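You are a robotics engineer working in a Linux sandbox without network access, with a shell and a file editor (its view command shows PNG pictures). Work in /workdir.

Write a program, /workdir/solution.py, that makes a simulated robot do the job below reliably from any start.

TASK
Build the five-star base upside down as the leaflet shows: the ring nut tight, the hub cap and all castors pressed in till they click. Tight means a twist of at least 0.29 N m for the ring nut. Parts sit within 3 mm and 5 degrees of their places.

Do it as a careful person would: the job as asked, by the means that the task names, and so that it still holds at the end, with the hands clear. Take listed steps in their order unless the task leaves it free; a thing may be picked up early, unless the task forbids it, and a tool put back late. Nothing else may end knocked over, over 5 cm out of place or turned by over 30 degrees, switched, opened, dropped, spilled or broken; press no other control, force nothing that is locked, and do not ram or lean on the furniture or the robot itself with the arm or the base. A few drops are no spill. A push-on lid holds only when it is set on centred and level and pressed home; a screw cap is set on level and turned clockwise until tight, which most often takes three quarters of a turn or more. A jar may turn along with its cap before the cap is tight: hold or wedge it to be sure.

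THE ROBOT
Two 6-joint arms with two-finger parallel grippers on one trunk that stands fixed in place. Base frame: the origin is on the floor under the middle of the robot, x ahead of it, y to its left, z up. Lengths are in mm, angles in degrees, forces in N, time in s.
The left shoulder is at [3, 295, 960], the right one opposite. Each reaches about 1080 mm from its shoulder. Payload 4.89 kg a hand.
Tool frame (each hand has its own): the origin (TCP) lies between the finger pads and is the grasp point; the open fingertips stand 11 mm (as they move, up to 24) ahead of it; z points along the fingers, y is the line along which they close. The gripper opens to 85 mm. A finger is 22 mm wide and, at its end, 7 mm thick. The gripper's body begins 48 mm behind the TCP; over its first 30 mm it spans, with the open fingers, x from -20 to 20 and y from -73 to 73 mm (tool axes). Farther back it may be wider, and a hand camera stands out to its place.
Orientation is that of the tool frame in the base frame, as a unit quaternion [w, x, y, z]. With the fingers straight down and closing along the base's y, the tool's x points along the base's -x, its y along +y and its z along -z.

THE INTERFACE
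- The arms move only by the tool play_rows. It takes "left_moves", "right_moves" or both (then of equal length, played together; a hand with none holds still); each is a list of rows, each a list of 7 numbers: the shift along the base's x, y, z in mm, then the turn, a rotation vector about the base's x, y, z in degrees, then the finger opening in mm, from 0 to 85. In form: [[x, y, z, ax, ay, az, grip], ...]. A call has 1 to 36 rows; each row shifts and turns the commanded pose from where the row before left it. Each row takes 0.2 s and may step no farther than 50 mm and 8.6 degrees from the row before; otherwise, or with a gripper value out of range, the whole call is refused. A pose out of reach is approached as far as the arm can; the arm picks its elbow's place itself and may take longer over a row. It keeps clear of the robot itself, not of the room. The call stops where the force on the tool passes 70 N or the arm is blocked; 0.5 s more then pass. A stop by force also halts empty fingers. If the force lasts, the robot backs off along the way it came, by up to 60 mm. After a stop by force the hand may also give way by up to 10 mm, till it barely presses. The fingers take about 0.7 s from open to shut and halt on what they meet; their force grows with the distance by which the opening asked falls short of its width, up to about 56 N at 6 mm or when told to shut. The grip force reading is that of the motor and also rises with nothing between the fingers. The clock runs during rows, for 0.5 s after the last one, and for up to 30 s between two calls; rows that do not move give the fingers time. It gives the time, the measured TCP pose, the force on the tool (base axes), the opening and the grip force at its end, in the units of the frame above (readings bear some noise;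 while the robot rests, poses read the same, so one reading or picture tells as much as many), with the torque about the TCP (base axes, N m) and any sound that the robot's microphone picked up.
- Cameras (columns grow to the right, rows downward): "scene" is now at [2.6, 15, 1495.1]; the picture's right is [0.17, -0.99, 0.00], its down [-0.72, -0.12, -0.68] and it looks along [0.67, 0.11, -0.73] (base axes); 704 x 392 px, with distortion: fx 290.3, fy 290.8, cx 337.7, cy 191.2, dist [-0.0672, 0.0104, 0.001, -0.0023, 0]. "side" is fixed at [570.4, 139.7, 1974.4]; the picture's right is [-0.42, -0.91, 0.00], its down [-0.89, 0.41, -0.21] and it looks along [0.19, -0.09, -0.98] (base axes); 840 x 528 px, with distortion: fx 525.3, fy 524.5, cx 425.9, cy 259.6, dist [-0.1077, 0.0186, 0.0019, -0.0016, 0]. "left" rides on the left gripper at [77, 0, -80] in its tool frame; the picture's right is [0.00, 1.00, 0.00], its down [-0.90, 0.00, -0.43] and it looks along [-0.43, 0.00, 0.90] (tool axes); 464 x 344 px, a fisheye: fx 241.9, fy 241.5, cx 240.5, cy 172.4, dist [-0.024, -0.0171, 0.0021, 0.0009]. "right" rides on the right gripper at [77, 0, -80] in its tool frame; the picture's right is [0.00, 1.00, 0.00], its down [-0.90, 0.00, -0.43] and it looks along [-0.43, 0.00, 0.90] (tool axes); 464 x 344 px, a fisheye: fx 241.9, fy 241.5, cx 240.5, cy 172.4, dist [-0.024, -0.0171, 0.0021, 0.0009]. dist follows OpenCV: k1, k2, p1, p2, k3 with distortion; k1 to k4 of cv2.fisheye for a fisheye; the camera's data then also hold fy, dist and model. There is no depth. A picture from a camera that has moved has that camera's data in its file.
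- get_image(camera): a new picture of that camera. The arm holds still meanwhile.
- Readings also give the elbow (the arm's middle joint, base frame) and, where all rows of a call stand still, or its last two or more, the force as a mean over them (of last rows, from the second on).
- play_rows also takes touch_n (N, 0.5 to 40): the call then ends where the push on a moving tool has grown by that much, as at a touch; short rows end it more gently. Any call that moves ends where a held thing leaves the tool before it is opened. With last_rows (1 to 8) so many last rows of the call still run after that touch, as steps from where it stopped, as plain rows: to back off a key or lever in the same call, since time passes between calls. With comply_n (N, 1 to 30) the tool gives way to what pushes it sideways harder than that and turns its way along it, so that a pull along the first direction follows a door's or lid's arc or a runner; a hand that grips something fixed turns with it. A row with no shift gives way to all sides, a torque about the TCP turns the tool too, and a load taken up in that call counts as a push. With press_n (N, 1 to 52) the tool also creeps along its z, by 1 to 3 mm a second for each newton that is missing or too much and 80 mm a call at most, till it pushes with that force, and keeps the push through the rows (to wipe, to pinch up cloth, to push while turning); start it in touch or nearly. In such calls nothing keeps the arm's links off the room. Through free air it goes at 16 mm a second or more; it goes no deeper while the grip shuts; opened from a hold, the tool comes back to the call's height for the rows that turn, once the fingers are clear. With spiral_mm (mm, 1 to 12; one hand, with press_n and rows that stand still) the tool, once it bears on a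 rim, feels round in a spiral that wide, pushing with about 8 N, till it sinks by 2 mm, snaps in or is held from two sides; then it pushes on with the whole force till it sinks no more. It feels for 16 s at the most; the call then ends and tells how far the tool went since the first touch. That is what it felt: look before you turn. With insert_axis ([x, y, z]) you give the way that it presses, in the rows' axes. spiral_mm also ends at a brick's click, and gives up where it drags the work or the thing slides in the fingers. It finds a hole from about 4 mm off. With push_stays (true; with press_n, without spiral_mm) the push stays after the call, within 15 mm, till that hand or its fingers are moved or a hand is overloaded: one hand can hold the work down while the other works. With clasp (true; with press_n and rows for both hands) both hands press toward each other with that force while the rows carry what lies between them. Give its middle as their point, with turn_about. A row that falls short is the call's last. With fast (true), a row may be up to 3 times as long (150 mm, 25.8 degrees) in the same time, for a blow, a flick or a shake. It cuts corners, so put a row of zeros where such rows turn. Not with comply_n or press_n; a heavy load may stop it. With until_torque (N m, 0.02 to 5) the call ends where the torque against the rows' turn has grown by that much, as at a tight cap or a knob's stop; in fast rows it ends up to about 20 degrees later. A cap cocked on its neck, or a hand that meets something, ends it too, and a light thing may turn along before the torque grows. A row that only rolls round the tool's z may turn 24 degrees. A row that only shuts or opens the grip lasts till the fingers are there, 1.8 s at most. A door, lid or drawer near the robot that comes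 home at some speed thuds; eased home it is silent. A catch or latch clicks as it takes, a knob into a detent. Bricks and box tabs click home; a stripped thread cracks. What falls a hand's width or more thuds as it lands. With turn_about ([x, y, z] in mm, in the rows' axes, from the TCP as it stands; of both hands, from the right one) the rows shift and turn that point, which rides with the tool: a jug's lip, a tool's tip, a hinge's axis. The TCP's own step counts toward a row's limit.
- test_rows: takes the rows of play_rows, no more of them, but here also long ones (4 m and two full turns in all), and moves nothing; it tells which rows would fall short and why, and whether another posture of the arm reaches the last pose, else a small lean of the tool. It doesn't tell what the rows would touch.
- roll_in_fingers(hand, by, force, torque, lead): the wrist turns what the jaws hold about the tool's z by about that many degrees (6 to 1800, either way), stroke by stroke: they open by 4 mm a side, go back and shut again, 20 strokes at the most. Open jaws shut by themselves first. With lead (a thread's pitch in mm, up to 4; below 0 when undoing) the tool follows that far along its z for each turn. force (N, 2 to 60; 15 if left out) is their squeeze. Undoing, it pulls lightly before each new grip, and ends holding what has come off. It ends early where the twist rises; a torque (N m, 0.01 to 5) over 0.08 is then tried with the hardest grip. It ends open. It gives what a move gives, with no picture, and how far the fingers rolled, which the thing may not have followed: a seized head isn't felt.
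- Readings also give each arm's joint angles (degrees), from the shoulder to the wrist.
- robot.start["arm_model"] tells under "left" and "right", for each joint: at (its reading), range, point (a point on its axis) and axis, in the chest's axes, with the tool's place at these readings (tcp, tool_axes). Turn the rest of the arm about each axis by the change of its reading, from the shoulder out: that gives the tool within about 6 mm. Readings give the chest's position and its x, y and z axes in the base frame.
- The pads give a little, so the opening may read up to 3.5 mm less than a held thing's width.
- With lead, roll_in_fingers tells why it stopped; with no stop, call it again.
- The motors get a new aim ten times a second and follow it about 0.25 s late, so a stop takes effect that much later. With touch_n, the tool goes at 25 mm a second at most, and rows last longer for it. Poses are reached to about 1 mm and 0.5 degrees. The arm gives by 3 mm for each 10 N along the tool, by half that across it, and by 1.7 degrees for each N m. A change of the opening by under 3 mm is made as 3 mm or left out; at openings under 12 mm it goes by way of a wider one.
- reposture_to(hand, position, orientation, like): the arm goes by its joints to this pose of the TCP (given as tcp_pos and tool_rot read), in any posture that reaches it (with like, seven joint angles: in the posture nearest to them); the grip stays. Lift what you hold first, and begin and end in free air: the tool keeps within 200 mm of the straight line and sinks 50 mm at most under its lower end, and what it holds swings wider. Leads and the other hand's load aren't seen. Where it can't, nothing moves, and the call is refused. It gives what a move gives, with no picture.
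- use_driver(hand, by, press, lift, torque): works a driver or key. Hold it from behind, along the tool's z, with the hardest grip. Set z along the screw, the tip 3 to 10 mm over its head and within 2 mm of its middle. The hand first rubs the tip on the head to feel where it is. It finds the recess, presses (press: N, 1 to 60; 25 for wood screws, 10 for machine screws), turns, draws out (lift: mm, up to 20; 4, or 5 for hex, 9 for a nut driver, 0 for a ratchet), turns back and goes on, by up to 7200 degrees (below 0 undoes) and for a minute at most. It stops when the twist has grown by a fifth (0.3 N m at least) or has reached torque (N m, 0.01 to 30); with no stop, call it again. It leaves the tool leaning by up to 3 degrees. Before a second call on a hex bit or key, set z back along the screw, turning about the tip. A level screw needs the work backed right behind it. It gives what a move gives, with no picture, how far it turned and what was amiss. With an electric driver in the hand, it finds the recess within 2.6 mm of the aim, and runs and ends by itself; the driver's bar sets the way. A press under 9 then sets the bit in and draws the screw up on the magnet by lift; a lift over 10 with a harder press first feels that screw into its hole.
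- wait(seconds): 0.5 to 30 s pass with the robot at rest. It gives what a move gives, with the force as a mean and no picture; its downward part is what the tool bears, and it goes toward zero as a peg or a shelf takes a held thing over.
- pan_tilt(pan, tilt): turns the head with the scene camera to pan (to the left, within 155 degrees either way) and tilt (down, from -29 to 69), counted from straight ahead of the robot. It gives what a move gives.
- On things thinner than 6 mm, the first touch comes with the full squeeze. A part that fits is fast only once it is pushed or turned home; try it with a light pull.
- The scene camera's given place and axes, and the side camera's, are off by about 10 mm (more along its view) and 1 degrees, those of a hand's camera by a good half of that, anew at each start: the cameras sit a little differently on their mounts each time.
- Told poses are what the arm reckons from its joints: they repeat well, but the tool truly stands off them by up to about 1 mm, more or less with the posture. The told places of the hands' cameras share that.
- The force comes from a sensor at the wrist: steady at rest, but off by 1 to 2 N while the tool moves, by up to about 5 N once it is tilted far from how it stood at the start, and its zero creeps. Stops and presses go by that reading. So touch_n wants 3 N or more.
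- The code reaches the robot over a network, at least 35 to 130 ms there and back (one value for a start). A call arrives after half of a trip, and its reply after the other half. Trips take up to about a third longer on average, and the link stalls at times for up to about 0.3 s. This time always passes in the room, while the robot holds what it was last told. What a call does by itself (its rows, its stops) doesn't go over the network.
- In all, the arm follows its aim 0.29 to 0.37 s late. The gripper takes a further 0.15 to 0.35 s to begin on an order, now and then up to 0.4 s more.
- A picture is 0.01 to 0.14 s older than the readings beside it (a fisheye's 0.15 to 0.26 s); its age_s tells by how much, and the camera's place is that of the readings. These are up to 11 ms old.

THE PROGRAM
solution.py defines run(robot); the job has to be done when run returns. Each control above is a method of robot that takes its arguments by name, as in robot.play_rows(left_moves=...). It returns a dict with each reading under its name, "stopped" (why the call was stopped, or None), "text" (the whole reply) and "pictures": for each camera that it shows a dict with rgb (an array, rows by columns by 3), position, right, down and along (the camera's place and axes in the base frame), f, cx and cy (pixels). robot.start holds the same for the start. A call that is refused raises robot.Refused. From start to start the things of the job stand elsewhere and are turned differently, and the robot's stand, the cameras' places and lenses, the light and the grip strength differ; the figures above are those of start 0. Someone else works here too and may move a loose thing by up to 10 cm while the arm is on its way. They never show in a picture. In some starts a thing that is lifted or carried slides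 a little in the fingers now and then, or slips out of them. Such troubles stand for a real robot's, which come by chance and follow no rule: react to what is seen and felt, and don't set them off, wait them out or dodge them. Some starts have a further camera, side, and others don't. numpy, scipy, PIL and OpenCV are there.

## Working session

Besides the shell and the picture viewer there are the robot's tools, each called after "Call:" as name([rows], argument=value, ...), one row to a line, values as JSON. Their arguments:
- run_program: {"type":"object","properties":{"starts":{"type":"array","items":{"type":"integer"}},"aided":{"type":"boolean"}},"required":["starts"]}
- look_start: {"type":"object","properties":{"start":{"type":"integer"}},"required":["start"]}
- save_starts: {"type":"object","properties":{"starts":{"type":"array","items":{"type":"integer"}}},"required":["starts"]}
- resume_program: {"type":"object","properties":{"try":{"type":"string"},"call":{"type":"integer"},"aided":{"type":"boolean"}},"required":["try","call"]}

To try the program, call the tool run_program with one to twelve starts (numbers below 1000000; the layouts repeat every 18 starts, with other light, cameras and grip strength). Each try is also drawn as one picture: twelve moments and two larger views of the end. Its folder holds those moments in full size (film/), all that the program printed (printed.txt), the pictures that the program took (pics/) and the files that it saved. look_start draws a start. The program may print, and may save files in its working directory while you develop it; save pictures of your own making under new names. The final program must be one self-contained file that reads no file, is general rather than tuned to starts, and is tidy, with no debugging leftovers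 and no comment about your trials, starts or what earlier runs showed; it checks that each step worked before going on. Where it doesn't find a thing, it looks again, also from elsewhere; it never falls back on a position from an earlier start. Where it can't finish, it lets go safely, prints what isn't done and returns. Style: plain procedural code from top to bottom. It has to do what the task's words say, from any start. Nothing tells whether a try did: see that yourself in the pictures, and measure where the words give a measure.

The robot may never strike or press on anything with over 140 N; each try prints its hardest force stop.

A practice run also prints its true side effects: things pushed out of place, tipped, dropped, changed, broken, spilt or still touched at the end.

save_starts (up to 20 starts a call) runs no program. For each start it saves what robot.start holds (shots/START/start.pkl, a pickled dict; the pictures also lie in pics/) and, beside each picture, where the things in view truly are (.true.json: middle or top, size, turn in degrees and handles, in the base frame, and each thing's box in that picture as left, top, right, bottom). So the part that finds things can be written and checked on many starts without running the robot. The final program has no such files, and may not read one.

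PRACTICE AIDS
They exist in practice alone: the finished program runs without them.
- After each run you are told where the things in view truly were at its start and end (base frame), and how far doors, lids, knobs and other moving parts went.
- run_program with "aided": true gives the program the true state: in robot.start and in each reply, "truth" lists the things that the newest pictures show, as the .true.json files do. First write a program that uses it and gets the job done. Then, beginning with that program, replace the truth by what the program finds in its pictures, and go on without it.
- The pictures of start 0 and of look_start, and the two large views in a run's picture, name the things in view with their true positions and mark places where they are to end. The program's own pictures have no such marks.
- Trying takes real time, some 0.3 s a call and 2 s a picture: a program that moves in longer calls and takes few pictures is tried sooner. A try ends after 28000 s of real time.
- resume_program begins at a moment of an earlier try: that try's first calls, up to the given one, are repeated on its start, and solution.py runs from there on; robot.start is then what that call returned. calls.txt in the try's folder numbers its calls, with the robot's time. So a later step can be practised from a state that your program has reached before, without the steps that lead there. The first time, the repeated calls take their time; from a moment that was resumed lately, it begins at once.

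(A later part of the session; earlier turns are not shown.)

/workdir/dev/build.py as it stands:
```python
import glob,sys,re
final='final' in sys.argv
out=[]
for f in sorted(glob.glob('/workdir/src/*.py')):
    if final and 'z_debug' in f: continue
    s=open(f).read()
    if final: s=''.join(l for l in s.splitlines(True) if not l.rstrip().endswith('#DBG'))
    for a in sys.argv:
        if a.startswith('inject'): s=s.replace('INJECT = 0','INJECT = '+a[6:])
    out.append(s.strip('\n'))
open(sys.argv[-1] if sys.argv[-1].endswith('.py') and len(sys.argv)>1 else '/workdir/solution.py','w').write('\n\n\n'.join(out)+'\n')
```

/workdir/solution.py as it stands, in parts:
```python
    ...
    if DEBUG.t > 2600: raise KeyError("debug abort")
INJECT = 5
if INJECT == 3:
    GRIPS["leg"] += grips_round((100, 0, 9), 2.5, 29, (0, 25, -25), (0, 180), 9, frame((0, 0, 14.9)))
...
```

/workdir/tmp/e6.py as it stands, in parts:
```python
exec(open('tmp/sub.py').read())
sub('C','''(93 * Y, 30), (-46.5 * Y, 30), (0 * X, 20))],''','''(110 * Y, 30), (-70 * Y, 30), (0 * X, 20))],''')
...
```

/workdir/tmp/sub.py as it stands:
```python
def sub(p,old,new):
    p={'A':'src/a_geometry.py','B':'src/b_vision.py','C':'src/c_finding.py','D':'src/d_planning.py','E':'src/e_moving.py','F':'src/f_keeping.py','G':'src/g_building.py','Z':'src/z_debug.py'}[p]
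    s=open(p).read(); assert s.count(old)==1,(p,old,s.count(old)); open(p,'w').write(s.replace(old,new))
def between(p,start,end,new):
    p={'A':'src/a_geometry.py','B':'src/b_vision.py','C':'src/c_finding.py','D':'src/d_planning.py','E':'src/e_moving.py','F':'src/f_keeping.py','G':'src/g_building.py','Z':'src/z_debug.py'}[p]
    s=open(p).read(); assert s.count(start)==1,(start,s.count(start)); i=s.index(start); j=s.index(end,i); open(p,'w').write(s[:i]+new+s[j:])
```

Call:
run_program(starts=[66,50], aided=true)

```text
start 66: the program ran to its end; ended at 379 s after 168 calls; force stops 0; side effects: none; picture: runs/023_start66/film.png
truly, at the start (base frame, mm): star base hub middle [901.0, 237.0, 777.0], turned -67.0 degrees; star base leg middle [774.0, 836.0, 764.0], turned 0.0 degrees; castor bush middle [676.0, 62.0, 753.0], turned -50.0 degrees; star base leg middle [774.0, 774.0, 764.0], turned 0.0 degrees; castor bush middle [741.0, -26.0, 762.0], turned -69.0 degrees; star base leg middle [774.0, 712.0, 764.0], turned 0.0 degrees; castor bush middle [694.0, -73.0, 762.0], turned 25.0 degrees; star base leg middle [774.0, 650.0, 764.0], turned 0.0 degrees; castor bush middle [645.0, -298.0, 750.0], turned -64.0 degrees; star base leg middle [774.0, 588.0, 764.0], turned 0.0 degrees; castor bush middle [827.0, -264.0, 762.0], turned -115.0 degrees; clamp plate middle [985.0, 794.0, 758.0], turned -90.0 degrees; soft tread castor middle [790.0, 16.0, 768.0], turned 103.0 degrees; soft tread castor middle [755.0, -107.0, 771.0], turned -21.0 degrees; soft tread castor middle [881.0, -241.0, 771.0], turned 149.0 degrees; soft tread castor middle [920.0, 29.0, 764.0], turned -37.0 degrees
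truly, at the end (base frame, mm): star base hub middle [901.0, 237.0, 777.0], turned -67.0 degrees; star base leg middle [774.0, 836.0, 764.0], turned 0.0 degrees; castor bush middle [676.0, 62.0, 753.0], turned -50.0 degrees; star base leg middle [774.0, 774.0, 764.0], turned 0.0 degrees; castor bush middle [741.0, -26.0, 762.0], turned -69.0 degrees; star base leg middle [774.0, 712.0, 764.0], turned 0.0 degrees; castor bush middle [694.0, -73.0, 762.0], turned 25.0 degrees; star base leg middle [774.0, 650.0, 764.0], turned 0.0 degrees; castor bush middle [645.0, -298.0, 750.0], turned -64.0 degrees; star base leg middle [774.0, 588.0, 764.0], turned 0.0 degrees; castor bush middle [827.0, -264.0, 762.0], turned -115.0 degrees; clamp plate middle [985.0, 794.0, 758.0], turned -90.0 degrees; soft tread castor middle [869.0, 48.0, 769.0], turned 107.0 degrees; soft tread castor middle [755.0, -107.0, 771.0], turned -21.0 degrees; soft tread castor middle [720.0, 442.0, 762.0], turned 29.0 degrees; soft tread castor middle [920.0, 29.0, 764.0], turned -37.0 degrees
Not done: fitting 1 hub(s) and the steps after it.
t 379.1

start 50: the program ran to its end; ended at 124 s after 54 calls; force stops 0; side effects: none; picture: runs/023_start50/film.png
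truly, at the start (base frame, mm): star base hub middle [920.0, 256.0, 777.0], turned -56.0 degrees; star base leg middle [774.0, 836.0, 764.0], turned 0.0 degrees; castor bush middle [651.0, 10.0, 753.0], turned 140.0 degrees; star base leg middle [774.0, 774.0, 764.0], turned 0.0 degrees; castor bush middle [678.0, 65.0, 753.0], turned -56.0 degrees; star base leg middle [774.0, 712.0, 764.0], turned 0.0 degrees; castor bush middle [657.0, -120.0, 753.0], turned -64.0 degrees; star base leg middle [774.0, 650.0, 764.0], turned 0.0 degrees; castor bush middle [752.0, -298.0, 762.0], turned -32.0 degrees; star base leg middle [774.0, 588.0, 764.0], turned 0.0 degrees; castor bush middle [905.0, -277.0, 762.0], turned 157.0 degrees; clamp plate middle [985.0, 794.0, 758.0], turned -90.0 degrees; soft tread castor middle [779.0, -70.0, 771.0], turned -177.0 degrees; soft tread castor middle [745.0, -133.0, 771.0], turned 152.0 degrees; soft tread castor middle [834.0, -301.0, 771.0], turned -23.0 degrees; soft tread castor middle [961.0, -8.0, 767.0], turned 3.0 degrees
truly, at the end (base frame, mm): star base hub middle [920.0, 256.0, 777.0], turned -56.0 degrees; star base leg middle [774.0, 836.0, 764.0], turned 0.0 degrees; castor bush middle [651.0, 10.0, 753.0], turned 140.0 degrees; star base leg middle [774.0, 774.0, 764.0], turned 0.0 degrees; castor bush middle [678.0, 65.0, 753.0], turned -56.0 degrees; star base leg middle [774.0, 712.0, 764.0], turned 0.0 degrees; castor bush middle [657.0, -120.0, 753.0], turned -64.0 degrees; star base leg middle [774.0, 650.0, 764.0], turned 0.0 degrees; castor bush middle [752.0, -298.0, 762.0], turned -32.0 degrees; star base leg middle [774.0, 588.0, 764.0], turned 0.0 degrees; castor bush middle [905.0, -277.0,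 762.0], turned 157.0 degrees; clamp plate middle [985.0, 794.0, 758.0], turned -90.0 degrees; soft tread castor middle [779.0, -70.0, 771.0], turned -177.0 degrees; soft tread castor middle [745.0, -133.0, 771.0], turned 152.0 degrees; soft tread castor middle [834.0, -301.0, 771.0], turned -23.0 degrees; soft tread castor middle [961.0, -8.0, 767.0], turned 3.0 degrees
Not done: fitting 1 hub(s) and the steps after it.
t 123.9
```

```bash
cd /workdir && for s in 66 50; do grep -v "    \. " runs/023_start$s/log.txt | grep -v "view\| end \|search" | awk '$1>100' | cut -c1-170; echo; done
```

```text
 124.5    check 0.75 hub [901.3 236.8 776.7] z[ 0. -0.  1.] yaw 23.2
 124.5    check 0.72 leg [773.8 587.6 764. ] z[ 0. -0.  1.] yaw -0.0
 124.5    check 0.7 leg [773.7 650.1 764. ] z[ 0. -0.  1.] yaw 0.0
 124.5    check 0.61 castor [888.8 -69.8 771. ] z[ 0.95 -0.32 -0.02] yaw -108.6
 124.5    check 0.74 castor [ 749.9 -121.4  769.5] z[-0.37 -0.93  0.  ] yaw 158.5
 124.5    check 0.53 castor [ 886.4 -224.9  769.3] z[0.5  0.87 0.03] yaw -29.9
 124.5    check 0.61 castor [910.9  15.7 768.5] z[-0.65 -0.71  0.25] yaw 140.4
 124.5    check 0.78 nut [964.8 509.3 748.9] z[0. 0. 1.] yaw -1.2
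 124.5    check 0.74 bush [740.1 -25.  762.6] z[-0. -0.  1.] yaw -0.0
 124.5    check 0.68 bush [ 824.5 -262.3  762.6] z[0. 0. 1.] yaw 0.0
 124.5    check 0.76 bush [692.6 -71.7 762.6] z[-0. -0.  1.] yaw 0.3
 124.5    check 0.63 bush [ 642.5 -297.8  746.9] z[-0.62 -0.76  0.2 ] yaw -39.0
 124.5    check 0.55 bush [674.7  63.1 753.6] z[-0. -0. -1.] yaw -0.7
 124.5    check 0.71 cap [945.3 618.  759.5] z[0. 0. 1.] yaw 7.7
 124.5 stock {'hub': 1, 'plate': 1, 'leg': 5, 'castor': 5, 'nut': 1, 'bush': 5, 'cap': 1}
 124.5 test left 14.4 224 castor [888.8 -69.8 771. ] z[ 0.95 -0.32 -0.02] yaw -108.6
 147.0 inspect 0.69 castor [890.1 -71.6 770.3] z[ 0.95 -0.31 -0.01] yaw -108.0 moved [ 1.3 -1.8 -0.7] [-1.5 -0.2  0.6]
 147.0 test left 14.5 224 castor [890.1 -71.6 770.3] z[ 0.95 -0.31 -0.01] yaw -108.0
 155.5 gripped 53.7
 167.2 expected castor [696.6 260.2 765.7] z[-0.   -0.94 -0.34] yaw 90.0
 167.2 test left 14.0 221 castor [696.6 260.2 765.7] z[-0.   -0.94 -0.34] yaw 90.0
 174.4 inspect 0.66 castor [696.6 259.1 765.9] z[-0.02 -0.94 -0.33] yaw 88.1 moved [ 0.  -1.2  0.2] [-0.9 -0.2 -1.2]
 174.4 test left 14.0 221 castor [696.6 259.1 765.9] z[-0.02 -0.94 -0.33] yaw 88.1
 184.1 gripped 53.7
 192.7 expected castor [763.8 406.3 761.5] z[ 0.5  -0.87 -0.  ] yaw 29.8
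 192.7 test left 24.0 221 castor [763.8 406.3 761.5] z[ 0.5  -0.87 -0.  ] yaw 29.8
 199.1 inspect 0.58 castor [765.5 404.1 760.1] z[ 0.49 -0.87 -0.04] yaw 29.1 moved [ 1.7 -2.3 -1.4] [ 1.5  1.6 -0.6]
 199.1 test left 23.9 221 castor [765.5 404.1 760.1] z[ 0.49 -0.87 -0.04] yaw 29.1
 207.8 gripped 54.0
 217.2 expected castor [697.5 260.4 765.7] z[-0.   -0.94 -0.34] yaw 89.8
 217.2 test left 14.0 221 castor [697.5 260.4 765.7] z[-0.   -0.94 -0.34] yaw 89.8
 224.2 inspect 0.67 castor [699.2 258.6 765.5] z[ 0.03 -0.94 -0.33] yaw 91.2 moved [ 1.7 -1.8 -0.2] [-0.7 -0.2  1.8]
 224.2 test left 14.0 221 castor [699.2 258.6 765.5] z[ 0.03 -0.94 -0.33] yaw 91.2
 233.9 gripped 50.5
 243.1 expected castor [844.1 415.5 761.5] z[ 0.5  -0.87 -0.  ] yaw 30.0
 249.1 inspect 0.64 castor [844.9 412.5 760.3] z[ 0.5  -0.87 -0.01] yaw 29.7 moved [ 0.8 -3.  -1.2] [ 0.5  0.4 -0.4]
 249.1 test left inf 0 castor [ 749.9 -121.4  769.5] z[-0.37 -0.93  0.  ] yaw 158.5
 249.1 test left inf 0 castor [ 749.9 -121.4  769.5] z[-0.37 -0.93  0.  ] yaw 158.5
 260.0 inspect 0.76 castor [ 750.4 -121.9  769.4] z[-0.37 -0.93  0.01] yaw 158.2 moved [ 0.5 -0.5 -0.2] [-0.3  0.2 -0.3]
 260.0 test right 14.2 227 castor [ 886.4 -224.9  769.3] z[0.5  0.87 0.03] yaw -29.9
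 266.6 inspect 0.65 castor [ 887.4 -225.1  768.8] z[ 0.51  0.86 -0.  ] yaw -30.4 moved [ 1.1 -0.2 -0.5] [-1.9 -0.  -0.5]
 266.6 test right 14.2 227 castor [ 887.4 -225.1  768.8] z[ 0.51  0.86 -0.  ] yaw -30.4
 275.0 gripped 53.7
 285.6 expected castor [759.  112.  765.7] z[ 0.81  0.47 -0.34] yaw -150.1
 285.6 test left 14.1 222 castor [759.  112.  765.7] z[ 0.81  0.47 -0.34] yaw -150.1
 296.9 inspect 0.66 castor [759.8 112.6 765.6] z[ 0.86  0.38 -0.34] yaw -157.6 moved [ 0.8  0.6 -0.1] [ 0.5  0.1 -6.3]
 296.9 test left 14.1 222 castor [759.8 112.6 765.6] z[ 0.86  0.38 -0.34] yaw -157.6
 306.6 gripped 54.0
 316.6 expected castor [684.8 379.3 761.5] z[-0.5   0.86 -0.  ] yaw -149.9
 316.6 test left 24.0 222 castor [684.8 379.3 761.5] z[-0.5   0.86 -0.  ] yaw -149.9
 323.1 inspect 0.74 castor [683.8 381.7 761. ] z[-0.48  0.88  0.01] yaw -151.2 moved [-1.   2.4 -0.5] [ 0.3  0.5 -1.3]
 323.1 test left 24.1 222 castor [683.8 381.7 761. ] z[-0.48  0.88  0.01] yaw -151.2
 331.6 gripped 54.0
 341.0 expected castor [731.1 313.3 765.7] z[-0.    0.94 -0.34] yaw -90.0
 341.0 test left 14.0 222 castor [731.1 313.3 765.7] z[-0.    0.94 -0.34] yaw -90.0
 348.1 inspect 0.69 castor [731.6 313.6 765.4] z[-0.01  0.94 -0.33] yaw -89.1 moved [ 0.5  0.3 -0.3] [ 0.9 -0.   0.8]
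 348.1 test left 14.0 222 castor [731.6 313.6 765.4] z[-0.01  0.94 -0.33] yaw -89.1
 357.6 gripped 54.3
 367.4 expected castor [715.6 454.1 761.5] z[-0.5   0.87 -0.  ] yaw -150.1
 373.2 inspect 0.73 castor [715.2 456.5 760.7] z[-0.49  0.87  0.01] yaw -150.7 moved [-0.4  2.4 -0.8] [ 0.3  0.5 -0.5]

 102.2 inspect 0.76 castor [966.3 -23.5 764.9] z[ 0.04 -1.   -0.  ] yaw -177.5 moved [0.2 1.2 0.5] [2.3 0.7 2.9]
 102.2 test left inf 0 castor [ 830.1 -315.9  765.2] z[-0.42 -0.88 -0.24] yaw 156.3
 102.2 test left inf 0 castor [ 830.1 -315.9  765.2] z[-0.42 -0.88 -0.24] yaw 156.3
 110.1 inspect 0.69 castor [ 830.6 -315.9  766.3] z[-0.4  -0.89 -0.23] yaw 157.0 moved [0.5 0.1 1.2] [-0.9 -0.3  0.7]
 110.1 test left inf 0 castor [777.  -54.4 769. ] z[-0.08  1.   -0.03] yaw 4.7
 110.1 test left inf 0 castor [777.  -54.4 769. ] z[-0.08  1.   -0.03] yaw 4.7
 117.6 inspect 0.59 castor [777.8 -54.2 768.1] z[-0.06  1.   -0.01] yaw 3.2 moved [ 0.8  0.1 -0.9] [ 1.3 -0.2 -1.5]
```

```bash
cd /workdir && python3 - <<'E'
exec(open('tmp/sub.py').read())
sub('Z','INJECT = 5\n','INJECT = 0\n')
E
python3 dev/build.py; grep -n "^INJECT" solution.py; for r in 022_start75 022_start62 022_start65 023_start66; do echo "== $r"; grep -v "view" runs/$r/log.txt | grep -B9 -A3 MISHAP | cut -c1-190; done
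```

```text
1827:INJECT = 0
== 022_start75
 210.4    . l 11 [668.8 739.2 841.8] lean 0 roll 6 F [ 0.1  0.5 -0.1] Mz 0.01 w 84.9  
 212.8    . l 8 [673.2 737.1 833.4] lean 0 roll -39 F [-0.2  0.7 -0.6] Mz 0.01 w 84.9  
 212.8 inspect 0.9 leg [667.9 737.5 763.9] z[ 0. -0.  1.] yaw 0.0 moved [0.6 0.1 0. ] [0.  0.  0.1]
 212.8 choice left 0.7 True 0 leg [667.9 737.5 763.9] z[ 0. -0.  1.] yaw 0.0
 215.6    . l 5 [656.  737.6 808.2] lean 0 roll -39 F [0.1 0.2 0. ] Mz 0.01 w 39.1  
 217.7    . l 7 touch_=5 [656.2 737.6 782. ] lean 0 roll -40 F [ 0.2  0.3 -0.1] Mz 0.0 w 39.1  
 219.2    . l 1 [656.2 737.6 782. ] lean 0 roll -40 F [ 0.   0.4 -0.1] Mz 0.0 w 0.0  
 220.8    . l 1 [656.2 737.6 782.1] lean 0 roll -40 F [0.  0.4 0. ] Mz 0.0 w 38.9  
 221.7    . l 1 [655.9 737.5 806.8] lean 0 roll -40 F [ 0.   0.8 -0.9] Mz 0.01 w 38.9  
 221.7 MISHAP the part wasn't between the fingers | fitting 2 leg(s)
 223.3    . l 5 [655.7 737.2 877.1] lean 0 roll -40 F [ 0.4  0.4 -0.5] Mz -0.01 w 38.9  
 226.4    . l 12 [635.1 236.2 994.7] lean 0 roll 35 F [ 0.   0.4 -0.5] Mz -0.01 w 85.1  
 228.4    . l 6 [649.3 167.7 958.3] lean 0 roll 41 F [-0.4  0.3 -0.2] Mz 0.01 w 85.1  
--
 984.0    . l 14 [633.4  74.1 840.2] lean 0 roll 35 F [-0.1  0.6  0.6] Mz 0.01 w 85.1  
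 986.6    . l 9 [637.4  70.1 830.2] lean 0 roll -10 F [0.  0.3 0.2] Mz 0.03 w 85.1  
 986.6 inspect 0.64 castor [632.4  72.3 761.5] z[ 0.5  -0.86 -0.01] yaw -149.9 moved [ 0.4 -1.2 -0. ] [ 0.2  0.3 -0.1]
 986.6 choice left 4.2 True 14 castor [632.4  72.3 761.5] z[ 0.5  -0.86 -0.01] yaw -149.9
 991.0    . l 10 [637.   69.1 808.5] lean 45 roll -10 F [ 2.8 -0.3  1. ] Mz 0.13 w 65.1  
 993.6    . l 10 touch_=5 [637.3  68.7 767.2] lean 45 roll -10 F [ 3.3 -0.2  1.3] Mz 0.16 w 65.1  
 995.7    . l 1 [637.2  68.8 767.3] lean 45 roll -10 F [ 2.9 -0.2  1.4] Mz 0.16 w 50.8  
1002.1    . l 29 [493.8 433.8 860.7] lean 49 roll 46 F [-0.4 -2.8  0.1] Mz 0.29 w 49.2  
1002.1 hold 0.19 moved [-9.7  0.5  5.5] [ 0.4 -7.3  0.3]
1002.1 MISHAP the castor has turned in the fingers | fitting 1 castor(s)
1005.1    . l 5 [494.1 434.2 931. ] lean 49 roll 46 F [-0.3 -3.1 -0.4] Mz 0.33 w 49.2  
1005.1 base 0.76 11 moved [2.7 0.1 0. ] [ 0.  -0.   0.3]
1011.7    . l 26 [635.6  68.  801.4] lean 45 roll -9 F [-1.8  0.3 28.8] Mz 0.25 w 49.2  
== 022_start62
 698.4    . l 13 [647.5 124.3 828.8] lean 0 roll -0 F [ 0.  -0.7  0.5] Mz 0.03 w 85.1  
 700.9    . l 8 [650.5 127.6 819.1] lean 0 roll 45 F [ 0.4 -0.4  0.8] Mz 0.04 w 85.1  
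 700.9 inspect 0.48 bush [644.8 124.6 753.9] z[0.68 0.59 0.44] yaw 130.3 moved [ 1.  -0.5  0.2] [  8.4 -11.7   4.9]
 700.9 choice left 1.8 True 1 bush [644.8 124.6 753.9] z[0.68 0.59 0.44] yaw 130.3
 705.1    . l 13 [662.7 140.  801.3] lean 49 roll 32 F [ 0.9  1.4 -2.4] Mz 0.09 w 35.3  
 707.5    . l 8 touch_=5 [662.6 139.1 770.5] lean 49 roll 32 F [ 0.5  1.6 -2.1] Mz 0.15 w 35.3  
 709.0    . l 1 [662.6 139.1 770.6] lean 49 roll 32 F [ 0.6  2.  -2.1] Mz 0.17 w 22.1  
 713.8    . l 20 [498.9 397.8 833. ] lean 15 roll -2 F [-0.1 -1.9  1. ] Mz 0.08 w 22.1  
 713.8 hold 0.24 moved [-0.3 -0.1 -0. ] [ 0.  0. -0.]
 713.8 MISHAP the bush has turned in the fingers | fitting 1 bush(s)
 715.9    . l 5 [498.8 397.9 902.5] lean 15 roll -2 F [ 0.1 -2.1  0.9] Mz 0.08 w 22.1  
 715.9 base 0.74 11 moved [-1.3  1.2 -0. ] [ 0.  -0.  -0.3]
 719.7    . l 10 [555.  269.  807.2] lean 15 roll 2 F [-0.6 -1.9  1.1] Mz 0.1 w 22.1  
== 022_start65
 412.4    . l 10 [959.4 426.4 828.4] lean 6 roll -40 F [-0.9  0.1  0. ] Mz -0.01 w 85.3  
 415.1    . l 9 [964.9 429.7 819.8] lean 6 roll 6 F [-1.1 -0.1  0.2] Mz -0.01 w 85.3  
 415.1 inspect 0.87 cap [966.6 427.7 750.5] z[0. 0. 1.] yaw 1.2 moved [ 0.3  0.1 -0. ] [-0.   0.  -0.5]
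 415.1 choice left 0.7 True 1 cap [966.6 427.7 750.5] z[0. 0. 1.] yaw 1.2
 417.4    . l 5 [961.9 426.1 791. ] lean 15 roll 6 F [-1.8 -0.7 -0.1] Mz 0.0 w 48.3  
 418.9    . l 4 touch_=5 [962.2 426.2 776.3] lean 15 roll 6 F [-1.6 -0.7  0.1] Mz -0.01 w 48.3  
 420.7    . l 1 [962.1 426.6 776.2] lean 15 roll 6 F [-1.8 -0.9 -0.1] Mz 0.0 w 0.0  
 422.4    . l 1 [962.1 426.5 776.2] lean 15 roll 6 F [-1.6 -1.1 -0.1] Mz 0.02 w 48.3  
 423.3    . l 1 [956.2 424.8 800.7] lean 15 roll 6 F [-1.  -0.7 -0.3] Mz -0.01 w 48.3  
 423.3 MISHAP the part wasn't between the fingers | fitting 1 cap(s)
 425.1    . l 5 [955.9 424.6 870.5] lean 15 roll 6 F [-1.5 -0.6 -0.2] Mz -0.01 w 48.3  
 427.9    . l 10 [766.  153.9 995. ] lean 0 roll 41 F [-0.4  0.2 -0.1] Mz 0.0 w 85.3  
 430.0    . l 6 [648.1 167.6 958. ] lean 0 roll 41 F [0.2 0.  0.6] Mz 0.01 w 85.3  
== 023_start66
  82.2    . l 8 [799.1  24.8 843.9] lean 6 roll 19 F [-0.4  0.3  0.8] Mz 0.03 w 85.3  
  84.9    . l 9 [803.3  21.1 835.9] lean 6 roll -27 F [-0.3  0.2  0.2] Mz 0.02 w 85.3  
  84.9 inspect 0.67 castor [805.5  19.6 766. ] z[ 0.98  0.21 -0.05] yaw -77.1 moved [ 0.3 -2.  -0.2] [0.4 0.1 0.4]
  84.9 test left 15.1 227 castor [805.5  19.6 766. ] z[ 0.98  0.21 -0.05] yaw -77.1
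  89.5    . l 10 [795.2  38.2 821. ] lean 57 roll -31 F [-1.9  3.1  1.8] Mz 0.06 w 63.2  
  92.0    . l 9 touch_=5 [795.2  38.6 785.6] lean 58 roll -31 F [-1.2  3.3  1.7] Mz -0.01 w 63.2  
  94.3    . l 1 [795.3  38.8 785.8] lean 58 roll -31 F [-1.7  3.4  1.7] Mz 0.02 w 54.3  
  94.3 gripped 54.3
  97.3    . l 24 [776.6 158.5 817.8] lean 47 roll -20 F [-1.1  3.6  1. ] Mz 0.06 w 41.6 the held thing left the tool; the comman 
  97.3 MISHAP the castor slipped out of the fingers
  98.9    . l 1 [776.8 158.6 817.5] lean 47 roll -20 F [-1.4  3.5  0.8] Mz 0.1 w 63.2  
  99.8    . l 1 [773.6 176.5 834.8] lean 47 roll -22 F [-1.3  3.9  0.6] Mz 0.07 w 63.2  
 101.6    . l 5 [773.8 176.7 904.8] lean 47 roll -22 F [-1.4  3.6  0.5] Mz 0.08 w 63.2  
```

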